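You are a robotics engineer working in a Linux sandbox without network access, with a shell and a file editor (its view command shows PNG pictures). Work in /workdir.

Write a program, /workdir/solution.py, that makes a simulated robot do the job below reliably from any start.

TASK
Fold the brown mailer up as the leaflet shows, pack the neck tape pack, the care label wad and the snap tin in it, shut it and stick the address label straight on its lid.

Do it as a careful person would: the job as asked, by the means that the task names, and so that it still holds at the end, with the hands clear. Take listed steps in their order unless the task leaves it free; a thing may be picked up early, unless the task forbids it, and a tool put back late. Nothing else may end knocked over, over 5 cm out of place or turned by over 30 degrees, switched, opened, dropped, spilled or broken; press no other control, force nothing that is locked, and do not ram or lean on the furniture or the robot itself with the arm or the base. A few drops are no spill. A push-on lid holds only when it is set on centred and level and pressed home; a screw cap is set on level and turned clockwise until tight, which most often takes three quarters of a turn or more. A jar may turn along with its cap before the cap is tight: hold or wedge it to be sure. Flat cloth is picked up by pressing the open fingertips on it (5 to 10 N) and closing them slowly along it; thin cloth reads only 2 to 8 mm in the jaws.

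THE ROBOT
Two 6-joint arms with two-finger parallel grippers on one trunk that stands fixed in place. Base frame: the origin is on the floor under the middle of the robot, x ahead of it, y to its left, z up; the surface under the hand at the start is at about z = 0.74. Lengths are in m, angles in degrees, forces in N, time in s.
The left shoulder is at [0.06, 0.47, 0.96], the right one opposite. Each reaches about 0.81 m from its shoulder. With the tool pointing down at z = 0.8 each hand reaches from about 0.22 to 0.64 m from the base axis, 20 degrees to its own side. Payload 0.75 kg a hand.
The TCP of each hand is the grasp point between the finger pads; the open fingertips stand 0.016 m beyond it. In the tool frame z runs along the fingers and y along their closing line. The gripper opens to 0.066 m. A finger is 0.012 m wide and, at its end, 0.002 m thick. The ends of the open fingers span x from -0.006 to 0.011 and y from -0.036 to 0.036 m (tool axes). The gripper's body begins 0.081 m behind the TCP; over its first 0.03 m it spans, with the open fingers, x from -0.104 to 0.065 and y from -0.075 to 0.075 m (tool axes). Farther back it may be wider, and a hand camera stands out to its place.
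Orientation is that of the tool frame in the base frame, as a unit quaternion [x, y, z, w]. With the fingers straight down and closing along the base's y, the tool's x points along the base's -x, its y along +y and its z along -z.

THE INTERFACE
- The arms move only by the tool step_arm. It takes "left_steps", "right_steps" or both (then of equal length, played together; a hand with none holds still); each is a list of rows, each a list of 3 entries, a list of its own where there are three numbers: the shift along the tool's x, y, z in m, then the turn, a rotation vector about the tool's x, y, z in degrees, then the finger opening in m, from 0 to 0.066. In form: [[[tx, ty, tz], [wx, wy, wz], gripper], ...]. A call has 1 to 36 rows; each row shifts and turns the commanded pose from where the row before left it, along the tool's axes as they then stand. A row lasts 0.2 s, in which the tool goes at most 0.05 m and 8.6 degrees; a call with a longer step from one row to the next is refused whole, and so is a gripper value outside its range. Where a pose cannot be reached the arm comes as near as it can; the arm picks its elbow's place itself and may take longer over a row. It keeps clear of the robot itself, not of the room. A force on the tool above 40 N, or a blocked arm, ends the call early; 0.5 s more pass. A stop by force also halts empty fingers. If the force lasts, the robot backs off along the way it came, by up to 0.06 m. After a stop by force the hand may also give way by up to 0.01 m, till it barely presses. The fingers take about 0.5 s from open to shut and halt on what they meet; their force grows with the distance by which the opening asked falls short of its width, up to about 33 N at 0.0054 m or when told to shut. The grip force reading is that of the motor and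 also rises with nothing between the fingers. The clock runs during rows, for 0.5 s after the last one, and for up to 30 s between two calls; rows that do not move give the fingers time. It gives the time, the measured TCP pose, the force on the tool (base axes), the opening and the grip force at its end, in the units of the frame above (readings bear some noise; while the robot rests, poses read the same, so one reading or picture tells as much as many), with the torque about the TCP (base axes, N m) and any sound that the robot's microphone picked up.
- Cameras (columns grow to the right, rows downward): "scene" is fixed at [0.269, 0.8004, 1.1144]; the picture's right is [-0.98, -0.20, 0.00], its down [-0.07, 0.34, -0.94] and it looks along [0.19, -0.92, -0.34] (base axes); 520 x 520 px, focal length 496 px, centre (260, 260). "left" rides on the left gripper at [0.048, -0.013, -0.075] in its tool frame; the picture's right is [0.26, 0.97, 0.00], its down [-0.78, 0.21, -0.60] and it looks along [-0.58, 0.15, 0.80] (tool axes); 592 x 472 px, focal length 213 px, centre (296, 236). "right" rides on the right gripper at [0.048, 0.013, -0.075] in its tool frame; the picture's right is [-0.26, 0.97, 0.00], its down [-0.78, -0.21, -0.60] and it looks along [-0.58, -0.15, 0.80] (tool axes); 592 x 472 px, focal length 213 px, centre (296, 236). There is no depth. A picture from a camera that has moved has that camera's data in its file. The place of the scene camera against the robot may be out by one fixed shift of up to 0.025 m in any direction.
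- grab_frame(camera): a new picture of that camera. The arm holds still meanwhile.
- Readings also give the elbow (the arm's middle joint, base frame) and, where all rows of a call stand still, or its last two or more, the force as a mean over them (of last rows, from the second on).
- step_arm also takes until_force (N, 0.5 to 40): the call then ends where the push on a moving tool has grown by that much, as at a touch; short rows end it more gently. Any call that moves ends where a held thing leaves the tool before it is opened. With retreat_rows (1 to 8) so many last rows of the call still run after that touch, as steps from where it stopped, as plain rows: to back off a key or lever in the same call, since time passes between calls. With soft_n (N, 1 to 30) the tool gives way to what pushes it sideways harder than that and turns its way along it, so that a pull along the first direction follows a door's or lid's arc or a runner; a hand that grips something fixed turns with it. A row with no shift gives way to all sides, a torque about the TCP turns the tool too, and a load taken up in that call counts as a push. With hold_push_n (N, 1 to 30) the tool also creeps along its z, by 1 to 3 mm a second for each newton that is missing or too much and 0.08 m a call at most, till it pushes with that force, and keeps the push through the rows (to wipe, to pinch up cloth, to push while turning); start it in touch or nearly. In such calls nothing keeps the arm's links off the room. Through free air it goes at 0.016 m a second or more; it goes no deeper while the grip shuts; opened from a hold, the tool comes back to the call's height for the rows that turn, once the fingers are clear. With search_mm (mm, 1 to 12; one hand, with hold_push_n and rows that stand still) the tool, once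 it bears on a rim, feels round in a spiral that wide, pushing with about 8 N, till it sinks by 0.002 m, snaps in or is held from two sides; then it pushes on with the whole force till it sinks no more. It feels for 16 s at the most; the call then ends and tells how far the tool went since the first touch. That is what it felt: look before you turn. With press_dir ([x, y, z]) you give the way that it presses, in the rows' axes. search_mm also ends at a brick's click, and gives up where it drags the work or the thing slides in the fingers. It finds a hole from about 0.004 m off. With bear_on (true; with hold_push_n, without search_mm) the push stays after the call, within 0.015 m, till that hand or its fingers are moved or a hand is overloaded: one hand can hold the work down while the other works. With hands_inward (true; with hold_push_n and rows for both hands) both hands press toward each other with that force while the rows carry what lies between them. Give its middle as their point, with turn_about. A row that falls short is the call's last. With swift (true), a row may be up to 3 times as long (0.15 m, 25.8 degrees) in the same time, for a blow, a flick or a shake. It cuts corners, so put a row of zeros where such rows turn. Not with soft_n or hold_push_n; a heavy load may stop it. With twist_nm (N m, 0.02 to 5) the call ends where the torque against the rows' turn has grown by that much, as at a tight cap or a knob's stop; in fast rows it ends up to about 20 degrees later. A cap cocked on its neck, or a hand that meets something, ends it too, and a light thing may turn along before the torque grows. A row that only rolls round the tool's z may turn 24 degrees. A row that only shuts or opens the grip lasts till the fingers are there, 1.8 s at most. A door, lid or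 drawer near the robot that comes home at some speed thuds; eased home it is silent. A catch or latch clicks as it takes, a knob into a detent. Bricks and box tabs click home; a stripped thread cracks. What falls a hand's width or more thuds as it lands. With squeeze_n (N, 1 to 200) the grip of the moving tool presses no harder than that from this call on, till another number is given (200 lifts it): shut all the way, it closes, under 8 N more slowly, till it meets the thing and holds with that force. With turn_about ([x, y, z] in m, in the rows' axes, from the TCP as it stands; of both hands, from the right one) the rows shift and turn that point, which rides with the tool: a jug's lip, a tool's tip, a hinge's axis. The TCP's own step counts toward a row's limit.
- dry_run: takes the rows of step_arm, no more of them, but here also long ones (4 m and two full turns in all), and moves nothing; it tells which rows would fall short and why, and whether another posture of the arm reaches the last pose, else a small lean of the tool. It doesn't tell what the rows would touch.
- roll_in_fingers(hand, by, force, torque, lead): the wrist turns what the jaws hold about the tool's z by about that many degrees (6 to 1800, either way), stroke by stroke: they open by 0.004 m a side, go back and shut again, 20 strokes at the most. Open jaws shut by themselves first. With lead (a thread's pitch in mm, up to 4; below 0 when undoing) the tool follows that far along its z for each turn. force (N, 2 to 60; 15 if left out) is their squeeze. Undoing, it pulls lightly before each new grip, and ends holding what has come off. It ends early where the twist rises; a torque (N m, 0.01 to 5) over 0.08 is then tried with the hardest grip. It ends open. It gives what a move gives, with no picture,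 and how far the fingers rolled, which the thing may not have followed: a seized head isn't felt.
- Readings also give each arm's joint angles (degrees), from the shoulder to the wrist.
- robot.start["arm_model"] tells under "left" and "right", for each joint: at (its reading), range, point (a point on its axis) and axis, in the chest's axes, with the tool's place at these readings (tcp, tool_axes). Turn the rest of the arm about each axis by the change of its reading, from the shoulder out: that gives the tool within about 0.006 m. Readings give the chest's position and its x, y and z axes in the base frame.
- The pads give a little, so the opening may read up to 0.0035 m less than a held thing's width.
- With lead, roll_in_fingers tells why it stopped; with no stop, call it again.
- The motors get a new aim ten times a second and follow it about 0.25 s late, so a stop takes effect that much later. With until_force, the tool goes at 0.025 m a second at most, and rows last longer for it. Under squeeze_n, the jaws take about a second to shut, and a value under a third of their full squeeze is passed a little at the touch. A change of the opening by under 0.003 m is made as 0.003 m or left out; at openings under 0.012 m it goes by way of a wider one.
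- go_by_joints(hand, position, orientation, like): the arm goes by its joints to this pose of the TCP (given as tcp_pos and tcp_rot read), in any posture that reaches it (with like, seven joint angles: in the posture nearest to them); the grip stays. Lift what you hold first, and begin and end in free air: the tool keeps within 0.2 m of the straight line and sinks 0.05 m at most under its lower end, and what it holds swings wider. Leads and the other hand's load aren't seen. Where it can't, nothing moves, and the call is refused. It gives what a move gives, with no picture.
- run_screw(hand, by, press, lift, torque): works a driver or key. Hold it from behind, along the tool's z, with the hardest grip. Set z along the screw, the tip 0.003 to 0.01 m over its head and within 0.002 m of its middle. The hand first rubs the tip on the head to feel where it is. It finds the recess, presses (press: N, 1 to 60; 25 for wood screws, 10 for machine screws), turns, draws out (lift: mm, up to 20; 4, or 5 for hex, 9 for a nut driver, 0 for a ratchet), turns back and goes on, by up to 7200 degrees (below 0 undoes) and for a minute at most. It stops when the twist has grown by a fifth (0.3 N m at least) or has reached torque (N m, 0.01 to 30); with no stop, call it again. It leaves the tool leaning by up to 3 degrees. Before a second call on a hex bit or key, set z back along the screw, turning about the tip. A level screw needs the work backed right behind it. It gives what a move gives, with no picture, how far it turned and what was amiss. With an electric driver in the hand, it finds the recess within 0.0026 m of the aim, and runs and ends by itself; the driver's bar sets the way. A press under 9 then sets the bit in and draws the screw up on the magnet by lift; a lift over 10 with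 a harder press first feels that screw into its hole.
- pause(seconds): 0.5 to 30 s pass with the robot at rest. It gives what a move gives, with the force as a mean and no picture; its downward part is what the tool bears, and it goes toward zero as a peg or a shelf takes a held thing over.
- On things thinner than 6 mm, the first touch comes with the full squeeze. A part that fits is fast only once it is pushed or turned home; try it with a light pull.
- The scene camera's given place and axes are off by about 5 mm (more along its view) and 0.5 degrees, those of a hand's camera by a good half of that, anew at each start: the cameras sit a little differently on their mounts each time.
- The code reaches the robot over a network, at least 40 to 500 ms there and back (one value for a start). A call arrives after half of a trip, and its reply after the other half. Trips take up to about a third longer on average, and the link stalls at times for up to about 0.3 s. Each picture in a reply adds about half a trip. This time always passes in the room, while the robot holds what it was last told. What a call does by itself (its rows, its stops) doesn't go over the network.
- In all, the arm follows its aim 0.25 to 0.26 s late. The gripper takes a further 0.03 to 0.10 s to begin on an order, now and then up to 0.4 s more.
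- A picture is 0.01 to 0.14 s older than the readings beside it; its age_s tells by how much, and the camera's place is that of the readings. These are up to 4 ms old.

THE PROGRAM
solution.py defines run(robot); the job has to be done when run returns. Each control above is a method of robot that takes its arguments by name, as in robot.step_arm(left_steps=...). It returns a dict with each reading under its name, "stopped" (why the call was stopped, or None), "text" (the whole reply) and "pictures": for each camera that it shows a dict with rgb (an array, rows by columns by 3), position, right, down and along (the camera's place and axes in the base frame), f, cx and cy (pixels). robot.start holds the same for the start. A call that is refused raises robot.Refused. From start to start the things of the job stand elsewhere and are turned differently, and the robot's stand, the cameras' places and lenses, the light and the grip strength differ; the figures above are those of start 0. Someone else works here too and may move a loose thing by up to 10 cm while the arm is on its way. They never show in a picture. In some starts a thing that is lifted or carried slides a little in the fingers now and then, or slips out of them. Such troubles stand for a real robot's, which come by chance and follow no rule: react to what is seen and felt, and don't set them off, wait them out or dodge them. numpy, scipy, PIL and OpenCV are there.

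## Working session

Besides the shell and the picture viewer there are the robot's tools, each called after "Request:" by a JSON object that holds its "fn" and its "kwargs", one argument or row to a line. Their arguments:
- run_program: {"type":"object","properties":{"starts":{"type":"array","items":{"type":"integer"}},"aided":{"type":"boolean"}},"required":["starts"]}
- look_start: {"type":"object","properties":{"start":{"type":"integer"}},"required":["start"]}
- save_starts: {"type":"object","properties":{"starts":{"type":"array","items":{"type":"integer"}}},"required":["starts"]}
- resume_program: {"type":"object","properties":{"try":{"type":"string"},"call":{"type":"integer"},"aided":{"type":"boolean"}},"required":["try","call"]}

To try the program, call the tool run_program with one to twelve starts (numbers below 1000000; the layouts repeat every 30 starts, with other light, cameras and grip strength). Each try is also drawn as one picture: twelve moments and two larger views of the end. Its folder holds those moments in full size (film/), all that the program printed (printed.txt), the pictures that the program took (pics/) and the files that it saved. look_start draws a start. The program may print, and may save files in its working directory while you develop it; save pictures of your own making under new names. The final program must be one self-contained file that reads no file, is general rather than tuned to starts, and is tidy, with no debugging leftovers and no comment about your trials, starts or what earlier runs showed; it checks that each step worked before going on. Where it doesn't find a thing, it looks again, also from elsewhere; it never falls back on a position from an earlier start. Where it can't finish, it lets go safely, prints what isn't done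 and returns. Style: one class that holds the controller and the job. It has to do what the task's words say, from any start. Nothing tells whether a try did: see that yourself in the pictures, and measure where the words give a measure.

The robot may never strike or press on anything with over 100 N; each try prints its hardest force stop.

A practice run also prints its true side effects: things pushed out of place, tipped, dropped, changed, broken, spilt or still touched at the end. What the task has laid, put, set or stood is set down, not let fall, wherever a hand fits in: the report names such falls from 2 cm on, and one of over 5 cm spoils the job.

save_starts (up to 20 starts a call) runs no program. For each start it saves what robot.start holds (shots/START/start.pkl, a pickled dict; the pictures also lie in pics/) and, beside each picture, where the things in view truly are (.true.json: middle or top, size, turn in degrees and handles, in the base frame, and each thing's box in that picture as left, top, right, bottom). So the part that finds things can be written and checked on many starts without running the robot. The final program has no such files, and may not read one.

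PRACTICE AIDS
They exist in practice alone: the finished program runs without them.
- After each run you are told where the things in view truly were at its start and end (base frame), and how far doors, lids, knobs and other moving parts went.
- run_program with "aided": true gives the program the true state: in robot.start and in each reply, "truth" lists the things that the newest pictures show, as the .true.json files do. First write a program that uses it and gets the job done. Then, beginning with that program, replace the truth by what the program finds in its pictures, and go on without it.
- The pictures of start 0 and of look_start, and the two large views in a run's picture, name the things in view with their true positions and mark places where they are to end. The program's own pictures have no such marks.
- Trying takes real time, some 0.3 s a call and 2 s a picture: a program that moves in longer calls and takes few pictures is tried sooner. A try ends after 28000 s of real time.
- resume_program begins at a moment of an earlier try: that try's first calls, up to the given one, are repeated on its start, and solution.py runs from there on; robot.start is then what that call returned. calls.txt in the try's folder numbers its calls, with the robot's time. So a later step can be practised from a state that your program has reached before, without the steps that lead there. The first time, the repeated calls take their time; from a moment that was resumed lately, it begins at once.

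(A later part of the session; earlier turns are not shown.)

```bash
cd /workdir && cat src/e_fold.py
```

```text
    # ---------------------------------------------------------------- small skills

    def stand_by(self, hand):
        self.reach(hand, pose((-20, 190, 170), facing(-75, 42), 66))

    def retire(self, hand):
        self.travel(hand, self.rest_aim(hand))

    def glance(self, cameras, ranges=None, **options):
        """Looks with these cameras, and updates the mailer's place and the folds that have a range."""
        if self.rehearsal is not None:
            return
        views, box, angles = [self.look(camera) for camera in cameras], self.box, dict(self.angles)
        for seek in (False, True)[:len(cameras)]:
            if seek:
                self.seek_mailer(views)
            self.scan_folds(views, ranges or {})
            share = self.fit_mailer(views, list(ranges or {}), **{"radii": (20, 12, 6, 3, 2), **options})
            self.seen(views, ranges, share)  #D
            if share > 0.45:
                return
            self.box, self.angles = box, dict(angles)
        raise Setback("the mailer is not as it should be")

    def observe(self, ranges=None):
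        for hand in HANDS:
            self.stand_by(hand)
        self.glance(HANDS, ranges)

    def wait(self, seconds):
        if self.rehearsal is None:
            self.reading = self.robot.pause(seconds=seconds)

    def check(self, done, trouble):
        if not done and self.rehearsal is None:
            raise Setback(trouble)

    def pinch(self, hand, what):
        """Shuts the fingers on one layer of card."""
        gap = self.grip(hand, 0, squeeze_n=200)
        self.say("pinch", what, gap)  #D
        self.check(1.2 < gap < 6, f"the {hand} hand missed the {what}")

    def hold_floor(self, hand, u=-20, v=25, gap=50):
        return self.press_on(hand, pose((u, v, 3), facing(-90, 22), gap))

    def shift(self, goal):
        """Slides the mailer to a new place, and looks where it has got to."""
        self.say("shift", self.box * (1000, 1000, 1), goal * (1000, 1000, 1))  #D
        if self.angles["front"] < 45:
            self.drag_blank(goal)
        else:
            self.draw_by_wall(goal)
        self.observe()

    def easiest(self, hand, aims, goal):
        """The aim in the box frame that suits the hand best, both here and with the mailer at the goal."""
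        scores = [self.comfort(hand, *(self.placed(aim, SIDE[hand], box) for box in (self.box, goal))) for aim in aims]
        best = int(np.argmax(np.minimum(scores, 18)))
        return scores[best], hand, aims[best]

    def drag_blank(self, goal):
        """Slides the flat blank under the fingertips of both hands."""
        aims = [pose((u, v, 3), facing(heading, lean)) for v in (130, 78) for u in (0, 35, -35)
                for heading in (-50, -70, -30) for lean in (20, 30)]
        paths = {}
        for hand in HANDS:
            hold = self.press_on(hand, self.easiest(hand, aims, goal)[2], 13)
            path = [self.placed(hold, SIDE[hand], box) for box in np.linspace(self.box, goal, 5)]
            paths[hand] = [pushing(aim, *3.5 * unit(path[-1].p - path[0].p)[:2], -13) for aim in path[1:]]
        self.move(paths, speed=0.05, spin=12, free=False, wait=2)
        self.box = goal
        self.let_up(*HANDS)

    def draw_by_wall(self, goal):
        """Slides the mailer by its standing front wall."""
        aims = [self.riding(pose((-102, v, 1.5), pointing((cos(lean), -sin(lean), 0), np.array([0, 1.0, 0])), 40),
                            "front", self.angles) for v in (0, 20, 40) for lean in (15, 25, 35)]
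        _, hand, hold = max((self.easiest(hand, aims, goal) for hand in HANDS), key=lambda choice: choice[0])
        self.retire(OTHER[hand])
        self.reach(hand, drawn_back(hold, 0.05))
        self.play(hand, hold, speed=0.06)
        self.pinch(hand, "front wall")
        self.slide([hand], goal)
        self.leave_wall(hand)

    def pry(self, hand, flap, u, edge, hinge, turn):
        """Sets the outer fingertip on the table beside a flap, pushes into its edge and swings it up till it stays ajar."""
        def at(v, w, inward=0.0, down=0.0, slope=0.0):
            return pose((u, v, w), turn, 40, (0, -inward * cos(slope), -inward * sin(slope) - down), finger=1)

        def arc(angle, inward=9.0, down=0.0, radius=edge - hinge - 1.2):
            return at(hinge + radius * cos(angle), table + radius * sin(angle), inward, down, angle)

        for beside in (3, 4, 5, 3, 6):
            self.reach(hand, at(edge + 7, 45))
            self.glance([hand], radii=(10, 6, 3, 2))
            self.play(hand, at(edge + beside, 7), speed=0.06)
            self.settle(hand)
            self.play(hand, at(edge + beside, 2), at(edge + beside, 2, down=6), speed=0.02, free=False, wait=1)
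            tip, axes = self.tip(hand)
            table = 1000 * (tip[2] + SIDE[hand] * axes[2, 1] * 0.02 - TABLE)
            self.play(hand, arc(0, 6, 6.5), arc(0, 8, 3), arc(0), speed=0.02, free=False, gently=True)
            self.play(hand, arc(3), *map(arc, np.linspace(10, 62, 6)), speed=0.05, free=False)
            self.play(hand, arc(57, 0, 0, edge - hinge + 20), speed=0.05, free=False)
            self.angles[flap] = 20
            self.glance([hand], {flap: (0, 45)})
            if self.angles[flap] > 14:
                return
        raise Setback(f"the {flap} flap did not lift")

    def crease(self, hand, press, reached, angle):
        """Bears down on a wall ever harder till it lies at the angle, and gives the crease time to set."""
        for force in np.arange(9, 28, 1.5):
            self.play(hand, press(min(angle, 128 + 1.8 * force), force), speed=0.03, free=False, wait=4)
            self.say("crease", force, reached(), self.force(hand))  #D
            if reached() > angle - 1.5:
                break
        self.play(hand, press(angle, force / 2), speed=0.03, free=False)
        self.wait(10)

    # ---------------------------------------------------------------- front and back walls

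    def lift_wing(self):
        self.press_on("right", pose((165, 30, 3), facing(-55, 33)), 15)
        self.pry("left", "left wing", 183, 136.3, 81.6, ry(-8) @ facing(-90, 14, -90))
        self.let_up("right")

    def on_lid(self, back, gap=0.0, **angles):
        """The left hand's pinch on the lid's edge, with the back wall at this angle."""
        return self.riding(self.lid_pinch._replace(gap=gap / 1000), "lid", {"back": back, **angles})

    def take_lid(self):
        """Pinches the lifted wing and raises the lid by it until it stays up; then pinches the lid itself."""
        def on_wing(back, lid, wing, gap=0.0, twist=0):
            turn = pointing((-sin(15), -cos(15), 0), np.array([1.0, 0, 0])) @ rz(twist)
            return self.riding(pose((176, 104, 1.5), turn, gap), "left wing", {"back": back, "lid": lid, "left wing": wing})

        self.lid_pinch, astride = LID_PINCH, on_wing(0, 0, 55, 40, twist=22)
        self.hold_floor("right", -30)
        self.reach("left", shifted(astride, (0.004, 0.04, 0.04)))
        self.play("left", shifted(astride, (0.004, 0.034, 0)), speed=0.08)
        self.play("left", astride, speed=0.05)
        self.grip("left", 5)
        self.play("left", on_wing(6, 0, 52, 3, twist=12), on_wing(14, 0, 46), speed=0.04, free=False)
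        self.pinch("left", "lid's wing")
        self.play("left", *[on_wing(back, -max(0, back - 60) / 2.5, max(20, 56 - 0.7 * back)) for back in (25, 40, 55, 70, 85, 100)],
                  speed=0.07, free=False, wait=15)
        self.snap("up", "right")  #D
        self.play("left", on_wing(80, -6, 20), on_wing(60, 0, 20), speed=0.07, free=False)
        self.grip("left", 56)
        self.angles.update({"back": 46, "left wing": 20})
        self.play("left", self.on_lid(48, 56), speed=0.05)
        self.play("left", self.on_lid(64, 30), speed=0.05)
        self.pinch("left", "lid")
        self.angles.update({"back": 64, "lid": 0, "left wing": 4})
        self.glance(["right"], {"back": (58, 70)})
        self.let_up("right")

    def take_front(self):
        """Tips the blank up by its lid, so that the right hand can pinch the front wall."""
        self.stand_by("right")
        self.play("left", *[pushing(self.on_lid(back, lid=lid), 0, 0, -force)
                            for back, lid, force in ((82, 0, 2), (100, 0, 5), (120, -8, 6), (136, -18, 6))],
                  speed=0.08, wait=5, free=False)
        self.snap("138", "right")  #D
        self.play("left", self.on_lid(120, lid=-8, lift=5), self.on_lid(100, lift=12), self.on_lid(80, lift=20),
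                  self.on_lid(60, lift=45), self.on_lid(48, lift=70), self.on_lid(36, lift=90), speed=0.1, wait=2)
        self.angles.update(back=61, floor=25, lift=90)
        self.reach("right", drawn_back(self.on_front(0, 66, slant=15), 0.06))
        if self.rehearsal is None:
            self.sight_hanging_blank()
        self.lid_pinch = self.on_panel("left", "lid")
        aim = self.on_front(0, 66, slant=10)
        self.play("right", drawn_back(aim, 0.04), aim, speed=0.06)
        self.pinch("right", "front wall")

    def sight_hanging_blank(self):
        views = [self.look(h) for h in HANDS]
        tilt = max(range(0, 56, 3), key=lambda t: self.agreement(views, {**self.angles, "floor": t, "back": 36 + t}, self.box))
        self.angles.update(floor=tilt, back=36 + tilt)
        self.fit_mailer(views, ("floor", "back", "lift"), radii=(20, 12, 6, 3, 2))
        self.seen(views, ("floor", "back", "lift"))  #D

    def on_front(self, front, gap=0.0, slant=0.0, **angles):
        """The right hand's pinch on the front wall's edge."""
        angles = {**self.angles, **angles}
        aim, steeper = (self.riding(FRONT_PINCH, "front", {**angles, "front": front + more}) for more in (0, slant))
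        return Aim(aim.p, steeper.turn, gap / 1000)

    def raise_front(self):
        """Lowers the blank onto the table while the front wall comes up."""
        tilt, back = self.angles["floor"], self.angles["back"]
        stages = [(25, 0.85 * tilt, 70), (45, 0.6 * tilt, 38), (65, 0.3 * tilt, 10), (90, 0, -1), (105, 0, -1)]
        self.play_both([self.on_lid(back, floor=t, lift=lift) for _, t, lift in stages],
                       [self.on_front(front, floor=t, lift=lift) for front, t, lift in stages], speed=0.06, free=False)
        self.angles.update(floor=0, lift=0, front=100)

    def crease_front(self, angle):
        """Presses the front wall far over with the outer finger."""
        def press(front, force=0.0):
            spot = self.riding(pose((-102, 40, 0), DOWN), "front", {"front": front}).p * 1000
            turn = ry(np.interp(front, (90, 105, 140), (0, 12, -5))) @ facing(-90, 12)
            return pose(spot, turn, 62, (0.25 * force, 0, -force), finger=-1)

        def reached():
            tip, axes = self.tip("right")
            u, _, w = min((self.to_box(tip + way * 0.031 * axes[:, 1]) for way in (-1, 1)), key=lambda p: p[0]) - PANELS["front"].hinge
            return 180 - np.degrees(np.arctan2(w - CARD / 2, u))

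        self.play("right", press(100), speed=0.06, free=False)
        self.glance(["right"], {"front": (85, 110)})
        self.play("right", press(105), press(115, 2), press(128, 5), press(138, 8), speed=0.04, free=False)
        self.angles["front"] = 138
        self.glance(["right"], {"front": (120, 150)})
        self.crease("right", press, reached, angle)
        self.snap("front deep", "right", "left")  #D
        self.play("right", *map(press, (140, 120, 100, 85, 75)), speed=0.06)
        self.move({"right": shifted(self.aim["right"], UP * 0.06)})
        self.angles.update({"front": 90, "left front ear": -8, "right front ear": -8})
        self.stand_by("right")
        self.glance(["right"], {"front": (70, 110), "back": (45, 85)})

    def crease_back(self, angle):
        """Presses the back wall far over by the lid, which is left leaning back out of the way."""
        def press(back, force=0.0):
            return pushing(self.on_lid(back, lid=np.interp(back, (80, 100, 130, 165), (0, -7, -36, -62))), 0, 0, -force)

        def reached():
            tried = np.arange(100, 180)
            return np.interp(TABLE - self.tip("left")[0][2], [-press(back).p[2] for back in tried], tried)

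        self.play("left", press(80, 3), press(90, 7), speed=0.06, free=False, wait=3)
        self.say("slip", 1000 * (self.tip("left")[0][2] - self.aim["left"].p[2]))  #D
        self.lid_pinch = shifted(self.lid_pinch, (self.tip("left")[0][2] - self.aim["left"].p[2], 0, 0))
        self.play("left", press(105, 8), press(120, 8), press(132, 8), press(141, 8), speed=0.05, free=False)
        self.crease("left", press, reached, angle)
        self.snap("back deep", "right", "scene")  #D
        self.play("left", *[self.on_lid(b, lid=np.interp(b, (90, 165), (-30, -62)), lift=2) for b in (150, 135, 118, 104, 92)],
                  speed=0.08, free=False)
        self.grip("left", 40)
        self.move({"left": drawn_back(self.aim["left"], 0.08)})
        self.angles.update({"back": 90, "lid": -32, "left back ear": -35, "right back ear": -35})

    def raise_walls(self):
        self.lift_wing()
        self.take_lid()
        self.take_front()
        self.raise_front()
        self.crease_front(155)
        self.crease_back(168)
        self.observe({**WALLS, **{f"{hand} {wall} ear": (-60, 10) for hand in HANDS for wall in ("front", "back")}})

    # ---------------------------------------------------------------- ears and side walls

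    def on_ear(self, wall, angle, gap=0.0, stand=89.0):
        """The pinch on an ear that is folded so far, with its wall standing at this angle."""
        way, name = (1 if wall == "back" else -1), f"left {wall} ear"
        lean = np.interp(angle, (0, 35, 90, 140), (33, 22, 26, 14)) if way > 0 else 0.0
        turn = pointing((-way * cos(lean), -sin(lean), 0), np.array([0.0, way, 0.0]))
        return self.riding(pose((way * 95, 122, 1.5), turn, gap), name, {wall: stand, name: angle})

    def fold_ear(self, hand, wall):
        """Pinches an ear, turns it far round and keeps it there, so that it springs back to about square."""
        hold = partial(self.on_ear, wall)
        self.stand_by(hand)
        self.press_on(OTHER[hand], pose((0, 165, 3), facing(-30, 8), 50))
        flat = hold(0, 44, min(self.angles[wall], 90))
        start = flat._replace(p=hold(self.angles[f"{hand} {wall} ear"], 0, self.angles[wall]).p)
        self.reach(hand, drawn_back(start, 0.05))
        self.play(hand, start, flat, speed=0.08)
        self.pinch(hand, f"{wall} ear")
        self.play(hand, *map(hold, (0, 20, 40, 60, 80, 100, 120, 135, 146)), speed=0.06, free=False)
        self.wait(10)
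        self.play(hand, *map(hold, (130, 110, 90)), pushing(hold(88, stand=92), 0, 0, -4), speed=0.06, free=False, wait=2)
        self.play(hand, hold(88, stand=92), free=False)
        self.leave_wall(hand, 25)
        self.angles[f"{hand} {wall} ear"] = 85
        self.let_up(OTHER[hand], back=0.09)
        self.observe({**WALLS, f"{hand} {wall} ear": (40, 110)})

    def seat_back_wall(self, hand):
        """A back wall that leans out lifts its ears into the way of the roll; a push on an ear sets it upright."""
        astride = self.on_ear("back", 86, 26, min(self.angles["back"], 90))
        self.reach(hand, drawn_back(astride, 0.05))
        self.play(hand, astride, speed=0.06)
        self.pinch(hand, "back ear")
        self.play(hand, pushing(self.on_ear("back", 87, stand=91), 0, 0, -6), speed=0.02, free=False, wait=10)
        self.leave_wall(hand, 25)
        self.snap("seated", "scene")  #D

    def raise_side(self, hand):
        """Pries the side flap off the table, pinches its end and carries it up."""
        def fork(v, w):
            return pose((0, v, w), facing(-90, 40, -90), 40, finger=1)

        def carry(outer, curl, gap=0.0):
            aim = pose((0, 207, 1.5), rz(outer / 8) @ facing(-90, 90, -90), gap)
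            return self.riding(aim, "left inner", {"left outer": outer, "left top": curl / 2, "left inner": curl / 2})

        self.pry(hand, f"{hand} inner", 0, 224.7, 160, facing(-90, 14, -90))
        self.play(hand, fork(250, 40), fork(245, 6), speed=0.08)
        self.play(hand, fork(208, 8), fork(200, 20), fork(192, 35), carry(0, 52, 40), speed=0.05)
        self.pinch(hand, "side flap")
        self.play(hand, *[carry(*stage) for stage in ((15, 45), (30, 38), (45, 30), (60, 22), (75, 14), (85, 8))],
                  speed=0.06, free=False, wait=5)
        self.snap("raised", OTHER[hand])  #D
        self.play(hand, carry(72, 16), carry(58, 24), speed=0.06, free=False)
        self.grip(hand, 50)
        self.move({hand: drawn_back(self.aim[hand], 0.06)})
        self.angles.update({f"{hand} outer": 49, f"{hand} top": 5, f"{hand} inner": 19})

    @staticmethod
    def leading(v, w, lean, gap=66):
        return pose((-4, v, w), ry(np.interp(lean, (15, 33), (-12, 0))) @ facing(-90, lean, -90), gap, finger=-1)

    def rolling(self, curl, lean, radius=38):
        """The leading finger on the inner panel when that has come so far round, the other finger outside the wall."""
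        v, w = 86.3 - radius * sin(curl) + 1.5 * cos(curl), 65.5 + radius * cos(curl) + 1.5 * sin(curl)
        gap = max((95.5 - v) / cos(lean), (94.7 - v) * cos(lean) - (66 - w) * (sin(lean) + 1 / 16))
        return self.leading(v, w, lean, min(66, gap))

    def start_roll(self, hand):
        """Pushes the raised flap upright and its end over the ears, down between the front and back walls."""
        self.play(hand, *[self.leading(*stage) for stage in ((195, 150, 30), (190, 88, 35), (170, 88, 35))], speed=0.1)
        self.play(hand, *[self.leading(*stage) for stage in ((135, 96, 35), (100, 100, 35), (69, 86, 35), (55, 76, 34))],
                  *[self.rolling(*stage) for stage in ((90, 33), (105, 29), (120, 25))], speed=0.06, free=False)
        self.snap("started", "scene", OTHER[hand])  #D
        self.angles.update({f"{hand} outer": 90, f"{hand} top": 70, f"{hand} inner": 50})

    def lock_side(self, hand):
        """Closes the roll. Leaning outward, the inner finger lifts the tabs over the floor; upright, it drops them."""
        self.clicks = 0
        self.play(hand, self.rolling(135, 15, 48), self.rolling(150, 4, 52), speed=0.04, free=False)
        for lean in (-10, -15, -20):
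            self.play(hand, self.rolling(158, lean + 3, 52), self.rolling(170, lean, 49), self.rolling(180, lean, 47),
                      speed=0.01, spin=10, free=False, wait=2)
            self.snap("lifted", "scene")  #D
            self.play(hand, self.rolling(180, 0, 48), speed=0.01, spin=10, free=False, wait=2)
            if self.clicks < 2 and self.grip(hand, 0, wait=5, squeeze_n=7) < 13:
                self.play(hand, pushing(self.rolling(180, 0, 54)._replace(gap=0.0), 0, 0, -10), speed=0.01, free=False, wait=2)
                self.play(hand, self.rolling(180, 0, 54)._replace(gap=0.0), free=False, squeeze_n=200)
            self.snap("pushed", "scene")  #D
            if self.clicks:
                break
        self.check(self.clicks, f"the tabs of the {hand} wall did not click home")
        self.angles.update({f"{hand} top": 85, f"{hand} inner": 95})

    def hold_wall(self, hand):
        """Clamps a finished side wall between the fingers."""
        astride = pose((-25, 90, 41), ry(-10) @ facing(-90, 0, 90), 36)
        self.reach(hand, drawn_back(astride, 0.065))
        self.play(hand, astride, speed=0.06)
        self.settle(hand)
        gap = self.grip(hand, 0, squeeze_n=200)
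        self.say("wall", hand, gap)  #D
        self.check(6.5 < gap < 11.5, f"the {hand} wall is not rolled tight")
        self.move({hand: pushing(self.aim[hand], 0, 0, -4.5)}, free=False)

    def slide(self, hands, goal):
        """Slides the mailer to a new place with the hands that are on it."""
        holds = {hand: self.on_panel(hand, "floor") for hand in hands}
        self.box = np.array(goal, float)
        self.move({hand: self.placed(hold, SIDE[hand]) for hand, hold in holds.items()}, speed=0.06, spin=15, free=False, wait=2)

    def leave_wall(self, hand, gap=34):
        self.move({hand: pushing(self.aim[hand], 0, 0, 0)}, free=False)
        self.grip(hand, gap, squeeze_n=200)
        self.move({hand: drawn_back(self.aim[hand], 0.075)})

    def roll_left_wall(self):
        self.stand_by("right")
        self.seat_back_wall("left")
        self.stand_by("left")
        self.press_on("right", pose((5, 35, 3), facing(-30, 15, -90)))
        self.raise_side("left")
        self.start_roll("left")
        self.let_up("right", back=0.09)
        self.finish_roll("left")

    def begin_right_wall(self):
        self.stand_by("right")
        self.hold_wall("left")
        self.raise_side("right")
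        self.start_roll("right")

    def finish_right_wall(self):
        self.leave_wall("left")
        self.finish_roll("right")

    def finish_roll(self, hand):
        self.stand_by(OTHER[hand])
        self.lock_side(hand)
        self.grip(hand, 0, squeeze_n=200)
        self.leave_wall(hand)
        self.observe({"lid": (-50, 0)})
```

```bash
cd /workdir && cat src/b2_room.py src/d_job.py src/f_lid.py src/g_pack.py src/h_label.py src/i_job.py
```

```text
    # ---------------------------------------------------------------- clearances

    def placed(self, aim, side, box=None):
        """An aim in the room, from one in the box frame that is written for work on the left side."""
        box, mirror = self.box if box is None else box, np.diag([1, side, 1])
        return moved(Aim(mirror @ aim.p, mirror @ aim.turn @ mirror, aim.gap, mirror @ aim.push), rz(box[2]), (*box[:2], TABLE))

    def play(self, hand, *aims, **options):
        """Takes a hand through aims in the box frame; they are written for the left hand and mirrored for the right."""
        return self.move({hand: [self.placed(aim, SIDE[hand]) for aim in aims]}, **options)

    def play_both(self, left, right, **options):
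        return self.move({h: [self.placed(aim, SIDE[h]) for aim in aims] for h, aims in zip(HANDS, (left, right))},
                         **options)

    def press_on(self, hand, aim, force=14, above=0.06):
        """Brings the fingers down on card at the aim's height and leaves them pressing. Returns the aim that they press at."""
        aim = shifted(aim, UP * (aim.p[2] - self.hull(aim, FINGER)[:, 2].min()))
        self.reach(hand, drawn_back(aim, above))
        self.play(hand, shifted(aim, UP * 0.004), speed=0.08)
        self.play(hand, pushing(aim, 0, 0, -force), speed=0.02, free=False, wait=1)
        self.relax(hand)
        return pushing(aim, 0, 0, -force)

    def let_up(self, *hands, back=0.06):
        self.move({h: pushing(shifted(self.aim[h], UP * 0.006), 0, 0, 0) for h in hands}, speed=0.02, free=False)
        self.move({h: drawn_back(self.aim[h], back) for h in hands})

    def riding(self, aim, panel, angles):
        """Where an aim on the flat blank goes with its panel."""
        return moved(aim, *self.folded(angles)[panel])

    def on_panel(self, hand, panel):
        """The aim on the flat blank that the hand has now, if it rides with this panel."""
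        turn, shift = self.folded(self.angles, self.box)[panel]
        return self.placed(moved(self.aim[hand], turn.T, -turn.T @ shift - UP * TABLE), SIDE[hand], np.zeros(3))

    @staticmethod
    def hull(aim, fingers=FINGER[FINGER[:, 2] < -0.025], body=GRIPPER_BODY):
        """Points on the gripper's hull, all but the ends of the fingers."""
        fingers = fingers + (0, aim.gap / 2, 0)
        return aim.p + np.vstack([fingers, fingers * (1, -1, 1), body]) @ aim.turn.T

    def touching(self, aim, panel, angles, inside=False):
        """The aim, moved square to a panel until the fingers just touch its outer (or inner) face."""
        turn, shift = self.folded(angles)[panel]
        flat = (self.hull(aim, FINGER, np.zeros((0, 3))) - shift) @ turn
        cells = np.clip(flat[:, :2] * 2000 + (300.5, 500.5), 0, 999).astype(int)
        heights = flat[self.cover[cells[:, 0], cells[:, 1]] == list(PANELS).index(panel) + 1, 2]
        return shifted(aim, turn[:, 2] * (CARD - heights.min() if inside else -heights.max()))

    def card_points(self, angles, box=None):
        """Points all over the mailer when it is folded so."""
        return self.place_points(self.folded(angles, box), *self.face)

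    def map_room(self, blocks):
        """Notes how far each place over the table is from the plinth, the leaflet and these blocks."""
        x, y, z = (MAP_CORNER[i] + MAP_CELL * np.arange(MAP_CELLS[i]) for i in range(3))
        spots = np.stack(np.meshgrid(x, y, indexing="ij"), -1)
        heights = np.where(spots[..., 0] < PLINTH[0], PLINTH[1], 0.0)
        heights[(spots[..., 0] > LEAFLET[0]) & (abs(spots[..., 1]) < LEAFLET[1])] = np.inf
        for place, yaw, size in blocks:
            inside = np.all(abs((spots - place[:2]) @ rz(yaw)[:2, :2]) < np.array(size[:2]) / 2000 + MAP_CELL / 2, -1)
            heights[inside] = np.maximum(heights[inside], TABLE + size[2] / 1000 + MAP_CELL / 2)
        free = z > heights[..., None]
        self.distances = (distance_transform_edt(free) - distance_transform_edt(~free)) * MAP_CELL

    def clearance(self, points):
        """How far these points are from the things around the mailer; less than nothing inside them."""
        return map_coordinates(self.distances, np.moveaxis((points - MAP_CORNER) / MAP_CELL, -1, 0), order=1, mode="nearest")

    def comfort(self, hand, *aims):
        """The least margin that the arm has at these aims: degrees for its joints, millimetres for its gripper."""
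        return min(min(self.ease(hand, aim.p, aim.turn), 1000 * self.clearance(self.hull(aim)).min()) for aim in aims)

    def rehearse(self, stage):
        """Goes through a stage in thought. Gives the hands' aims and the room that the card takes, in the box frame."""
        double, back = copy.copy(self), rz(-self.box[2])
        double.box, double.angles, double.rehearsal = np.zeros(3), dict(self.angles), []
        double.aim = {h: moved(aim, back, -back @ (*self.box[:2], 0)) for h, aim in self.aim.items()}
        stage(double)
        return double.rehearsal, self.card_points(self.angles, double.box)

    def best_place(self, stage):
        """Where the mailer should lie for a stage: within easy reach, clear of all else, and near to where it is."""
        def thinned(points):
            points = points[points[:, 2] < PLINTH[1] + 0.03]
            return points[np.unique(np.round(points / 0.012), axis=0, return_index=True)[1]]

        def spread(points, places):
            return points @ Rotation.from_euler("z", -places[:, 2:], degrees=True).as_matrix() + places[:, None] * (1, 1, 0)

        aims, card = self.rehearse(stage)
        grid = np.meshgrid(np.arange(0.26, 0.401, 0.01), np.arange(-0.16, 0.261, 0.02), np.arange(-45, 46, 5))
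        places = np.vstack([self.box, np.stack(grid, -1).reshape(-1, 3)])
        card = thinned(card)
        margins = {"card": 1000 * self.clearance(spread(card, places)).min(1)}
        keep = margins["card"] >= min(0, margins["card"][0])
        places, margins["card"] = places[keep], margins["card"][keep]
        ways = [self.clearance(spread(card, self.box + t * (places - self.box))).min(1) for t in (0.2, 0.4, 0.6, 0.8)]
        margins["way"] = 1000 * np.min(ways, 0) + max(12, 12 - margins["card"][0])
        for hand in {hand for hand, _ in aims}:
            own = [aim for h, aim in aims if h == hand]
            hull = thinned(np.vstack([self.hull(aim, FINGER[::3]) for aim in own]))
            margins[f"{hand} room"] = 1000 * self.clearance(spread(hull, places)).min(1, initial=0.1)
            turns = Rotation.from_euler("z", places[:, 2:], degrees=True).as_matrix()[:, None] @ [aim.turn for aim in own]
            tips = spread(np.array([aim.p for aim in own]), places)
            margins[f"{hand} ease"] = self.ease(hand, tips.reshape(-1, 3), turns.reshape(-1, 3, 3)).reshape(len(places), -1).min(1)
        cost = np.exp(-np.array(list(margins.values())) / 6).sum(0) + np.linalg.norm((places - self.box) * (1, 1, 0.003), axis=1)
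        best = np.argmin(cost + 0.25 * (np.arange(len(cost)) > 0))
        self.margins = {k: int(v[best]) for k, v in margins.items()}  #D
        return places[best] if best else self.box

    def travel(self, hand, goal):
        """Goes to an aim in free air by turning the joints, swerving toward the resting place as far as needed."""
        if self.rehearsal is not None:
            self.aim[hand] = goal
            return self.move({hand: goal})
        rest = self.rest_aim(hand)
        first, last, home = self.planned[hand], *(self.joints_for(hand, aim.p, aim.turn) for aim in (goal, rest))
        self.check(last is not None, f"the {hand} hand cannot reach {np.round(goal.p, 3)}")
        things = cKDTree(np.vstack([self.card_points(self.angles, self.box), self.hull(self.aim[OTHER[hand]])]))

        def room(aim):
            hull = self.hull(aim, FINGER[::3])
            return min(things.query(hull, distance_upper_bound=0.04)[0].min(), self.clearance(hull).min() + 0.005,
                       hull[:, 2].min() - TABLE, 0.03)

        routes = []
        for pull in (0.0, 0.2, 0.4, 0.7, 1.0):
            corners = [first, *(q + pull * (home - q) * (1, 1, 1, 1, 1, 0.5) for q in (first, last)), last]
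            aims = []
            for a, b in zip(corners, corners[1:]):
                for q in np.linspace(a, b, int(np.ceil(max(abs(b - a) / (4, 4, 5, 7, 7, 7.5)))) + 1)[1:]:
                    p, turn = self.true_pose(hand, q)
                    aims.append(Aim(p + TIP * turn[:, 2], turn, goal.gap))
            routes.append((min(map(room, aims + [goal])), -pull, aims + [goal]))
            if routes[-1][0] > min(room(goal), room(self.aim[hand])) - 0.003:
                break
        return self.move({hand: max(routes, key=lambda route: route[:2])[2]}, speed=0.24, spin=42)

    def reach(self, hand, aim):
        return self.travel(hand, self.placed(aim, SIDE[hand]))

    def rest_aim(self, hand):
        return Aim(np.array([0.33, SIDE[hand] * 0.36, 0.98]), facing(-SIDE[hand] * 40), OPEN)

    def sight_blank(self, hand):
        """Pictures of the blank in many postures of the arm."""
        side, views = SIDE[hand], []
        for u, v, w, heading, lean, roll in SIGHTINGS:
            aims = [self.placed(pose((u, v, w), facing(-heading, lean + more, roll)), side) for more in range(0, 41, 8)]
            aim = next((aim for aim in aims if self.comfort(hand, aim) > 3), None)
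            if aim:
                self.move({hand: aim}, speed=0.18, spin=40, wait=1)
                views.append(self.look(hand))
        self.move({hand: self.aim[hand]._replace(p=np.r_[self.aim[hand].p[:2], 0.93])}, speed=0.2)
        self.retire(hand)
        return views

    def survey(self):
        """Finds the blank, and uses its known shape to learn where the hands and cameras truly are."""
        for x, lean in ((0.33, -8), (0.35, 0), (0.31, -12)):
            self.errors = {h: np.zeros(len(ARM_SPREAD)) for h in HANDS}
            for hand in sorted(HANDS, key=lambda h: -SIDE[h] * self.aim[h].p[1]):
                self.jump(hand, np.array([x, SIDE[hand] * 0.2, 1.0]), facing(-SIDE[hand] * 25, lean))
            self.move({h: self.aim[h]._replace(gap=0.0) for h in HANDS}, wait=2)
            if not self.find_blank([self.look(h) for h in HANDS]):
                continue
            self.move({h: self.rest_aim(h) for h in HANDS}, speed=0.2)
            views = self.sight_blank("left") + self.sight_blank("right")
            for roughly in (True, False):
                sightings = [view for view in views if self.sight_on_blank(view, roughly)]
                misfits = self.calibrate(sightings) if sightings else None
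            self.say("calibrated", len(sightings), np.round(misfits, 1), self.box * (1000, 1000, 1))  #D
            if min(sum(view["camera"] == h for view in sightings) for h in HANDS) >= 5 and misfits.max() < 5:
                return
        raise Setback("the flat mailer was not found")

    def overview(self, hand):
        """Pictures of the table on this hand's side."""
        views = []
        for x, y, heading in ((0.32, 0.33, 0), (0.33, 0.22, 25)):
            self.travel(hand, Aim(np.array([x, SIDE[hand] * y, 1.0]), facing(SIDE[hand] * heading, 12), OPEN))
            views.append(self.look(hand))
        return views

    # ---------------------------------------------------------------- lid flaps and shutting

    def bend_flap(self, hand, flap, spot, skews, camera, angle):
        """Pinches a flap of the lid and turns it inward; it springs back to a good half of the angle."""
        name = flap if flap == "tuck" else f"{hand} {flap}"

        def hold(fold, gap=0.0):
            skew = np.interp(fold, (0, 110), skews)
            turn = pointing((-sin(skew), -cos(skew), 0), camera * np.array([-cos(skew), sin(skew), 0]))
            panel = name.replace("right", "left")
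            return self.riding(pose((*spot, 1.5), turn, gap), panel, {**self.angles, panel: fold})

        start = hold(self.angles[name], 40)
        self.reach(hand, drawn_back(start, 0.05))
        self.play(hand, start, speed=0.08)
        self.pinch(hand, flap)
        self.play(hand, *map(hold, np.linspace(self.angles[name], angle, 7)), speed=0.06, free=False, wait=10)
        self.snap(name, hand)  #D
        self.angles[name] = 0.56 * angle
        self.play(hand, *map(hold, np.linspace(angle, self.angles[name], 4)), speed=0.06, free=False)
        self.grip(hand, 24)
        self.move({hand: drawn_back(self.aim[hand], 0.05)})

    def crimp_wing(self, hand, angle):
        """Pushes a wing over and squeezes it against the lid, with one finger behind the lid."""
        def squeeze(fold, radius=40.0, play=0.0):
            v, w = 81.6 + radius * cos(fold) + 1.5 * sin(fold), 1.5 + radius * sin(fold) - 1.5 * cos(fold)
            turn = pointing((-sin(20), -cos(20), 0), np.array([-1.0, 0, 0]))
            return self.riding(pose((186, v + 2, w), turn, w + play, finger=np.sign(turn[2, 1])), "lid", self.angles)

        start = squeeze(self.angles[f"{hand} wing"] - 22, play=22)
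        self.reach(hand, drawn_back(start, 0.03))
        self.play(hand, start, *[squeeze(fold, play=12) for fold in np.linspace(self.angles[f"{hand} wing"], 118, 5)],
                  speed=0.05, free=False)
        self.snap("pushed", hand)  #D
        self.play(hand, *map(squeeze, np.linspace(122, angle, 6)), speed=0.02, free=False, wait=2)
        self.say("crimp", self.reading[f"{hand}_finger_gap"], self.aim[hand].gap)  #D
        self.wait(10)
        self.snap("crimped", hand)  #D
        self.play(hand, *[squeeze(fold, play=8) for fold in (150, 135, 120, 100, 80)], speed=0.05, free=False)
        self.move({hand: drawn_back(self.aim[hand], 0.04)})
        self.angles[f"{hand} wing"] = 0.595 * angle

    def fold_lid_flaps(self, hand):
        """Folds in the wing on this side, and with the left hand the tuck flap too."""
        wing = f"{hand} wing"
        self.stand_by(hand)
        self.hold_wall(OTHER[hand])
        self.glance([hand], {"lid": (-45, -10), wing: (-10, 30)})
        if hand == "left":
            self.bend_flap(hand, "tuck", (271, 58), (25, 20), -1, 115)
            self.stand_by(hand)
            self.glance([hand], {"lid": (-45, -10), "tuck": (40, 90), wing: (0, 30)})
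        self.bend_flap(hand, "wing", (186, 122), (55, 25), 1, 105)
        self.crimp_wing(hand, 160)
        self.leave_wall(OTHER[hand])
        self.observe({"lid": (-45, -10), "tuck": (40, 90), wing: (60, 120)})

    def pin_wall(self, hand):
        """Presses on top of a side wall from outside, clear of the wing that is to slide in beside it."""
        aim = pose((12, 89.5, 66.5), facing(-90, 38, -90), 0)
        self.reach(hand, drawn_back(aim, 0.05))
        self.play(hand, shifted(aim, UP * 0.006), speed=0.06)
        self.settle(hand)
        self.play(hand, aim, pushing(aim, 0, 0, -15), speed=0.02, free=False, wait=1)
        self.relax(hand)

    def shut_lid(self, hand):
        """Draws the lid forward, then nips lid and tuck flap so that the flap dips in behind the front wall."""
        def on(panel, u, lid, tuck=0.0):
            return 1000 * self.riding(pose((u, 34, 0), DOWN), panel, {"back": 90, "lid": lid, "tuck": tuck}).p

        def finger(spot, far, lean, gap):
            turn = ry(-lean) @ facing(-90, 4)
            return pose(spot, turn, gap, finger=far * np.sign(turn[0, 1]))

        def draw(lid):
            return finger(on("lid", 211, lid) + (np.interp(lid, (0, 45), (10, 2)), 0, 0), -1, 0, 20)

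        def nip(lid, tuck, force=0.0):
            chord = on("lid", 187, lid) - on("tuck", 266, lid, tuck)
            lean = max(-10, np.degrees(np.arctan2(chord[2], chord[0])))
            aim = finger(on("tuck", 266, lid, tuck), -1, lean, min(66, np.linalg.norm(chord)))
            return pushing(aim, *aim.turn[:, 2] * force)

        def shut(lid, lean=0):
            return pushing(finger(on("lid", 187, lid), 1, lean, 62), 0, 0, -3)

        behind = draw(self.angles["lid"] - 8)
        self.reach(hand, drawn_back(behind, 0.085))
        self.play(hand, behind, speed=0.08)
        self.play(hand, *map(draw, np.linspace(self.angles["lid"], 52, 9)), speed=0.06, free=False, wait=10)
        self.snap("drawn", hand)  #D
        tuck = self.angles["tuck"]
        self.play(hand, draw(38), draw(24), shifted(draw(24), UP * 0.04), shifted(nip(24, tuck), UP * 0.02), speed=0.08)
        self.snap("over", hand, "scene")  #D
        for stage in ([nip(24, tuck), nip(35, tuck + 8, 1), nip(44, 80, 2)], [nip(47, 95, 3), nip(50, 108, 4), nip(52, 119, 5)],
                      [nip(58, 119, 5), nip(65, 115, 5)], [shut(68, 15), shut(80, 8)], [shut(90), pushing(shut(90), 0, 0, -10)]):
            self.play(hand, *stage, speed=0.04, free=False, wait=2)
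            self.snap("shutting", hand, "scene"); self.say("aim", 1000 * self.to_box(self.aim[hand].p), self.aim[hand].gap, self.reading[f"{hand}_finger_gap"])  #D

    # ---------------------------------------------------------------- packing

    @staticmethod
    def item_grip(lean, gap):
        """The fingers astride an item, in the item's frame: the origin under its middle, x along it."""
        return pose((2, 0, 6.5), facing(0, lean), gap)

    def pick(self, name, place, yaw):
        """Takes an item across its width. Returns whether it is in the fingers."""
        width = ITEMS[name].size[1]
        headings = yaw + (np.arange(0, 360, 30) if name == "snap tin" else np.array([0, 180]))
        aims = [moved(self.item_grip(17, min(66, width + 20)), rz(heading), place) for heading in headings]
        aim = max(aims, key=lambda aim: self.comfort("left", aim))
        self.travel("left", drawn_back(aim, 0.06))
        self.move({"left": drawn_back(aim, 0.022)}, speed=0.06)
        self.settle("left")
        self.move({"left": aim}, speed=0.04)
        gap = self.grip("left", 0, wait=6, squeeze_n=12)
        self.say("held", name, gap)  #D
        self.move({"left": shifted(self.aim["left"], UP * 0.03)}, speed=0.05, carrying=True)
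        return abs(1000 * self.reading["left_finger_gap"] - width) < 6

    def stow(self, name):
        """Sets the item down in the box; near a side wall it is tilted so that the fingers clear that wall."""
        (_, width, _), berth, tilt = ITEMS[name]
        edge = np.array([0, -np.sign(tilt) * width / 2000, 0])
        down = moved(self.item_grip(17, 0), rx(tilt), edge - rx(tilt) @ edge + (0.005, berth / 1000, CARD))
        over = drawn_back(down, 0.085)
        self.play("left", pose((-20, 150, 100), facing(-10, 20)), over, speed=0.1, carrying=True)
        self.snap("over", "left", "right")  #D
        self.play("left", drawn_back(down, 0.012), speed=0.05, carrying=True)
        self.settle("left")
        self.play("left", pushing(down, 0, 0, -2), speed=0.02, free=False, wait=1)
        self.snap("down", "left", "right")  #D
        self.grip("left", width + 8, squeeze_n=200)
        self.play("left", drawn_back(down, 0.02)._replace(gap=None), speed=0.03)
        self.play("left", over._replace(gap=None), speed=0.08)

    # ---------------------------------------------------------------- the label

    @staticmethod
    def label_grip(along, height, gap=0.0):
        """The lower fingertip at the label's right end, in a frame under the label's middle with y along it."""
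        turn = rz(90) @ ry(28) @ rz(-14) @ pointing((1, 0, 0), np.array([0, 1.0, 0]))
        return pose((-11, along, height), turn, gap, finger=-np.sign(turn[2, 1]))

    def peel_label(self, place, yaw):
        """Lifts the label's overhanging end on one finger, pinches it and peels the label off along its length."""
        def at(*stage):
            return moved(self.label_grip(*stage), rz(yaw), place)

        under = at(-30, -13, 28)
        self.travel("right", drawn_back(under, 0.06))
        self.move({"right": drawn_back(under, 0.025)}, speed=0.05)
        self.settle("right")
        self.move({"right": under}, speed=0.03)
        self.move({"right": [at(-28, -4, 16), at(-27, 2, 9), at(-26.5, 7, 7)]}, speed=0.02, free=False)
        self.grip("right", 0)
        self.move({"right": [at(-26, 12), at(-22, 24), at(-16, 39), at(-10, 70)]}, speed=0.03, free=False)

    def lay_label(self):
        """Rolls the label onto the lid from its free end, and pins that end while the fingers come away."""
        def at(along, height, gap=0.0):
            return self.placed(self.label_grip(along, 65 + height, gap), 1)

        self.move({"right": at(-17, 70)}, speed=0.1)
        self.move({"right": at(-17, 50)}, speed=0.05)
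        self.settle("right")
        self.move({"right": [at(-17, 38), at(-21, 29), at(-25, 18), at(-27, 8)]}, speed=0.02, free=False)
        pin = pose((0, 26, 65), facing(-90, 30), 20)
        self.reach("left", drawn_back(pin, 0.04))
        self.play("left", shifted(pin, UP * 0.005), speed=0.05)
        self.play("left", pushing(pin, 0, 0, -8), speed=0.02, free=False, wait=1)
        self.move({"right": at(-27, 7, 10)}, speed=0.02, free=False, wait=3)
        self.move({"right": at(-60, 7, 10)}, speed=0.02, free=False)
        self.move({"right": at(-90, 50, 10)}, speed=0.08)
        self.stand_by("right")
        self.let_up("left", back=0.004)

    def press_label(self):
        """Dabs the label down all along; stroking would drag the box."""
        for along in np.linspace(38, -38, 9):
            dab = pose((0, along, 65), facing(-90, 30), 20)
            self.play("left", shifted(dab, UP * 0.008), speed=0.05, free=False)
            self.play("left", dab, pushing(dab, 0, 0, -9), speed=0.03, free=False, wait=2)
            self.play("left", shifted(dab, UP * 0.008), speed=0.03, free=False)

    # ---------------------------------------------------------------- the job

    def perform(self, stage):
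        """Moves the mailer to where a stage can be done, and does it."""
        for _ in range(4):
            goal = self.best_place(stage)
            if goal is self.box:
                break
            self.shift(goal)
        self.say("STAGE", str(stage)[22:], self.box * (1000, 1000, 1), min(self.margins.items(), key=lambda m: m[1]))  #D
        stage(self)

    def roll_right_wall(self):
        self.perform(methodcaller("begin_right_wall"))
        self.slide(HANDS, self.best_place(methodcaller("finish_right_wall")))
        self.finish_right_wall()
```

```bash
cd /workdir && cat dev.py wrap.py dense.py e48.py e50.py last.sh pic.sh; ls runs | tail -12; ls runs/093_start9 | head -80
```

```text
import pickle as _pk, time as _time, os as _os
np.set_printoptions(linewidth=220, suppress=True, precision=1)
class Spy:
    strict=False
    def __init__(s, robot):
        s.r=robot; s.start=robot.start; s.Refused=robot.Refused; s.n=0; s.truth={}; s.last=robot.start; s.note(robot.start); s.pics=0; s.job=None
    def note(s, r):
        for t in r.get('truth') or []: s.truth[t['name'].replace('brown mailer ','')]=dict(t,n=s.n)
    def __getattr__(s, name):
        f=getattr(s.r,name)
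        def g(**k):
            r=f(**k); s.n+=1; s.note(r); s.last=r
            if s.job is not None and name!='grab_frame': s.job.trace(r,name,k)
            if r.get('stopped'):
                say('  STOP',s.n,name,r['stopped'][:110])
                if s.strict and 'left the tool' not in r['stopped']: raise SystemExit
            for line in r['text'].split('\n'):
                if not line.startswith(('time_s','left_','right_','chest','left joints','right joints','taken','stopped','stops so far')): say('  text',s.n,line[:160])
            return r
        return g
_trace=open('trace.txt','w')
_out=open('out.txt','w')
def say(*a):
    import builtins; builtins.print(*a,file=_out,flush=True)
print=say
SHORT={'front wall':'F','back wall':'B','lid':'L','tuck flap':'T','left front ear':'lfe','left back ear':'lbe','right front ear':'rfe','right back ear':'rbe','left outer wall':'lo','left wall top':'lt','left inner wall':'li','right outer wall':'ro','right wall top':'rt','right inner wall':'ri','left lid wing':'lw','right lid wing':'rw'}
LONG={'front wall':'front','back wall':'back','lid':'lid','tuck flap':'tuck','left outer wall':'left outer','left wall top':'left top','left inner wall':'left inner','right outer wall':'right outer','right wall top':'right top','right inner wall':'right inner','left lid wing':'left wing','right lid wing':'right wing'}
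class Dev(MailerJob):
    quiet=[k for k in SHORT if "ear" in k or "outer" in k or k=="lid"]
    def __init__(s, robot, state=None):
        s.spy=Spy(robot); s.k=0; s.clicks=0; s.rehearsal=None; s.spy.job=s
        if state is None: super().__init__(s.spy)
        else:
            d=_pk.load(open(state,'rb')); s.__dict__.update({k:Aim(*v[1:]) if isinstance(v,tuple) and isinstance(v[0],str) and v[0]=='Aim' else v for k,v in d['d'].items()}); s.aim={h:Aim(*a) for h,a in s.aim.items()}; s.spy.n=d['n']; s.spy.truth=d['truth']; s.robot=s.spy; s.prepare_model(); s.truth_obstacles()
    def mark(s, name):
        d={k:v for k,v in s.__dict__.items() if k not in('robot','spy','cover','edge','face','distances','k')}
        d['aim']={h:tuple(a) for h,a in s.aim.items()}
        d={k:('Aim',)+tuple(v) if isinstance(v,Aim) else v for k,v in d.items()}
        d['reading']={k:v for k,v in s.reading.items() if k!='pictures'}
        _pk.dump(dict(d=d,n=s.spy.n,truth=s.spy.truth),open(f'{name}.pkl','wb')); say('MARK',name,'call',s.spy.n,'t',s.reading['time_s'])
    def tell(s, tag=''):
        T=s.spy.truth; m=T.get('brown mailer'); o=''
        if m: o+=f"box {m['centre']} {m['yaw']+90:.0f} t{m['tilt']} "
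        o+=' '.join(f"{SHORT[k]}={t['now']:.0f}"+('' if t['n']==s.spy.n else '?') for k,t in sorted(T.items(),key=lambda kv:list(SHORT).index(kv[0]) if kv[0] in SHORT else 0) if k in SHORT and abs(t["now"])>0.7 and k not in s.quiet)
        say(f'[{s.spy.n}]',tag,o,'|',' '.join(f"{h[0]}{s.to_box(s.tip(h)[0])*1000} F{np.round(s.force(h)).astype(int)}" for h in HANDS if s.tip(h)[0][2]<0.96))
    def snap(s, tag, *cams):
        if s.rehearsal is not None: return
        n0=s.spy.n; vs=[s.look(c) for c in cams or ('scene',)]; s.keep(vs,tag)
        for t in s.spy.truth.values():
            if t['n']>n0: t['n']=s.spy.n
        s.tell(tag); return vs
    def true_angles(s):
        for k,t in s.spy.truth.items():
            if k in SHORT: s.angles[LONG.get(k,k)]=t['now']
    def force(s,h): return np.array(s.reading[f'{h}_wrist_force'])
    def say(s,*a):
        if s.rehearsal is None: say('   ',*a)
    def seen(s,views,names=(),share=0):
        s.keep(views,'see'); n0=s.spy.n-len(views)
        for t in s.spy.truth.values():
            if t['n']>n0: t['n']=s.spy.n
        s.tell('see'); say('      fit',round(share,2),s.box*(1000,1000,1),{k:round(float(s.angles[k]),1) for k in names or ()})
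        _pk.dump(([{k:v for k,v in w.items() if k not in('blue','brown','dark','card')} for w in views],s.box,dict(s.angles),dict(s.spy.truth)),open(f'view{s.spy.n}.pkl','wb'))
    def keep(s,views,tag):
        for v in views:
            s.k+=1; im=v['rgb'] if v['camera']=='scene' else v['rgb'][::-1,::-1]
            im=np.ascontiguousarray(im[...,::-1]); cv2.putText(im,f'{s.k} {tag} {s.spy.n}',(6,18),0,0.6,(0,255,255),2); cv2.imwrite(f's{s.k:03d}.png',im)
    def truth_obstacles(s,T=None):
        T=T or s.spy.truth; B=[((0.47,-0.47),0,(160,160,60)),((0.69,-0.445),0,(160,160,90))]
        if 'address label' in T:
            t=T['address label']; c=np.array(t['centre'][:2]); y=t['yaw']+90
            B+=[(c,y,(44,89,76)),(c+rz(y)[:2,0]*0.061,y,(118,120,75))]
        if 'snap tin' in T:
            t=T['snap tin']; c=np.array(t['centre'][:2]); y=t['yaw']
            B+=[(c,y,(110,190,8)),(c,y,(72,178,26))]
        s.map_room(B)
    def dump(s,views,tag):
        s.keep(views,tag)
        _pk.dump(([{k:v for k,v in w.items() if k not in('blue','brown','dark','card')} for w in views],s.box,dict(s.angles),dict(s.spy.truth),dict(s.mount),{h:tuple(s.tip(h))+(s.reading[f'{h}_finger_gap'],) for h in HANDS}),open(f'{tag}{s.spy.n}.pkl','wb'))
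    def trace(s,r,name,k):
        import traceback
        s.reading=r; fn=[f.name for f in traceback.extract_stack() if f.name not in('g','send','move','play','play_both','trace','run','go','<lambda>','perform','<module>','reach')][-2:]
        o=f"{s.spy.n} t{r['time_s']:.0f} {'>'.join(fn)} "
        for h in HANDS:
            if f'{h}_steps' in k or k.get('hand')==h or name=='pause':
                p,t=s.tip(h); o+=f"{h[0]}x{len(k.get(h+'_steps',()))} {1000*s.to_box(p)} F{np.round(s.force(h)).astype(int)} g{1000*r[h+'_finger_gap']:.1f} "
        _trace.write(o+(r['stopped'] or '')[:200]+'\n'); _trace.flush()
_run=run
def run(robot):
    import traceback
    try: _run(robot)
    except SystemExit: say('EXIT')
    except Exception as e: say('ERROR',repr(e)[:200],' > '.join(f'{f.name}:{f.lineno}' for f in traceback.extract_tb(e.__traceback__)[1:]))
_play=Dev.play
def play(s,hand,*aims,**k):
    import traceback
    fn=traceback.extract_stack()[-2].name
    if s.rehearsal is None and fn in DENSE and len(aims)>1:
        for i,a in enumerate(aims):
            _play(s,hand,a,**{**k,'wait':k.get('wait',0) if i==len(aims)-1 else 0}); s.snap(f'{fn}{i}','scene')
        return True
    return _play(s,hand,*aims,**k)
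Dev.play=play
def run(robot): go(robot,'/workdir/runs/090_start9/ears.pkl','left')
STEPS=[('walls',lambda j:j.perform(methodcaller('raise_walls'))),('lears',lambda j:[j.perform(methodcaller('fold_ear','left',w)) for w in ('back','front')]),('ears',lambda j:[j.perform(methodcaller('fold_ear','right',w)) for w in ('back','front')]),
 ('left',lambda j:j.perform(methodcaller('roll_left_wall'))),('right',lambda j:j.roll_right_wall()),('lwing',lambda j:j.perform(methodcaller('fold_lid_flaps','left'))),('wings',lambda j:j.perform(methodcaller('fold_lid_flaps','right')))]
def go(robot,state=None,last=None):
    j=Dev(robot,state); names=[n for n,_ in STEPS]
    if state is None:
        j.survey(); j.dump(j.overview('left')+j.overview('right'),'over'); j.truth_obstacles(); j.observe(); j.mark('cal')
    at=_os.path.basename(state or 'cal.pkl')[:-4]
    for n,f in STEPS[names.index(at)+1 if at in names else 0:]:
        f(j); j.mark(n)
        if n==last: break
    return j
_play=Dev.play
def play(s,hand,*aims,**k):
    import traceback
    fn=traceback.extract_stack()[-2].name
    if s.rehearsal is None and fn in DENSE and len(aims)>1:
        for i,a in enumerate(aims):
            _play(s,hand,a,**{**k,'wait':k.get('wait',0) if i==len(aims)-1 else 0}); s.snap(f'{fn}{i}','scene')
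        return True
    return _play(s,hand,*aims,**k)
Dev.play=play
DENSE=('start_roll','lock_side')
def run(robot): go(robot,'/workdir/runs/090_start9/ears.pkl','left')
#!/bin/bash
# last.sh [n runs] : prints logs of the last n tries
cd /workdir; for D in $(ls -d runs/*/ | sort | tail -${1:-1}); do echo "=== $D"; cat $D/out.txt | cut -c1-230; done
#!/bin/bash
# pic.sh TRY first last [cols scale]
cd /workdir; python3 - "$@" <<'P'
import sys,glob
from mont import mont
a=sys.argv[1:]; F=sorted(glob.glob(f'runs/{a[0]}/s[0-9]*.png') or glob.glob(f'runs/{a[0]}*/s[0-9]*.png'))
if ',' in a[1]: F=[F[int(i)-1] for i in a[1].split(',') if i]
else:
    i,j=int(a[1]),int(a[2]); F=F[i:] if i<0 else F[i-1:j]
mont(F,'dbg/a.png',int(a[3]) if len(a)>3 else 4,float(a[4]) if len(a)>4 else 0.7,rot=False)
P
087_start1
087_start12
087_start8
088_start0
088_start1
088_start12
088_start9
089_start9
090_start9
091_start9
092_start9
093_start9
calls.txt
film
film.png
out.txt
pics
printed.txt
s001.png
s002.png
s003.png
s004.png
s005.png
s006.png
s007.png
s008.png
s009.png
s010.png
s011.png
s012.png
s013.png
s014.png
s015.png
s016.png
s017.png
s018.png
s019.png
s020.png
s021.png
s022.png
s023.png
s024.png
s025.png
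s026.png
s027.png
s028.png
s029.png
s030.png
s031.png
s032.png
s033.png
s034.png
s035.png
s036.png
s037.png
solution.py
trace.txt
view319.pkl
view327.pkl
view329.pkl
view338.pkl
view340.pkl
view349.pkl
```

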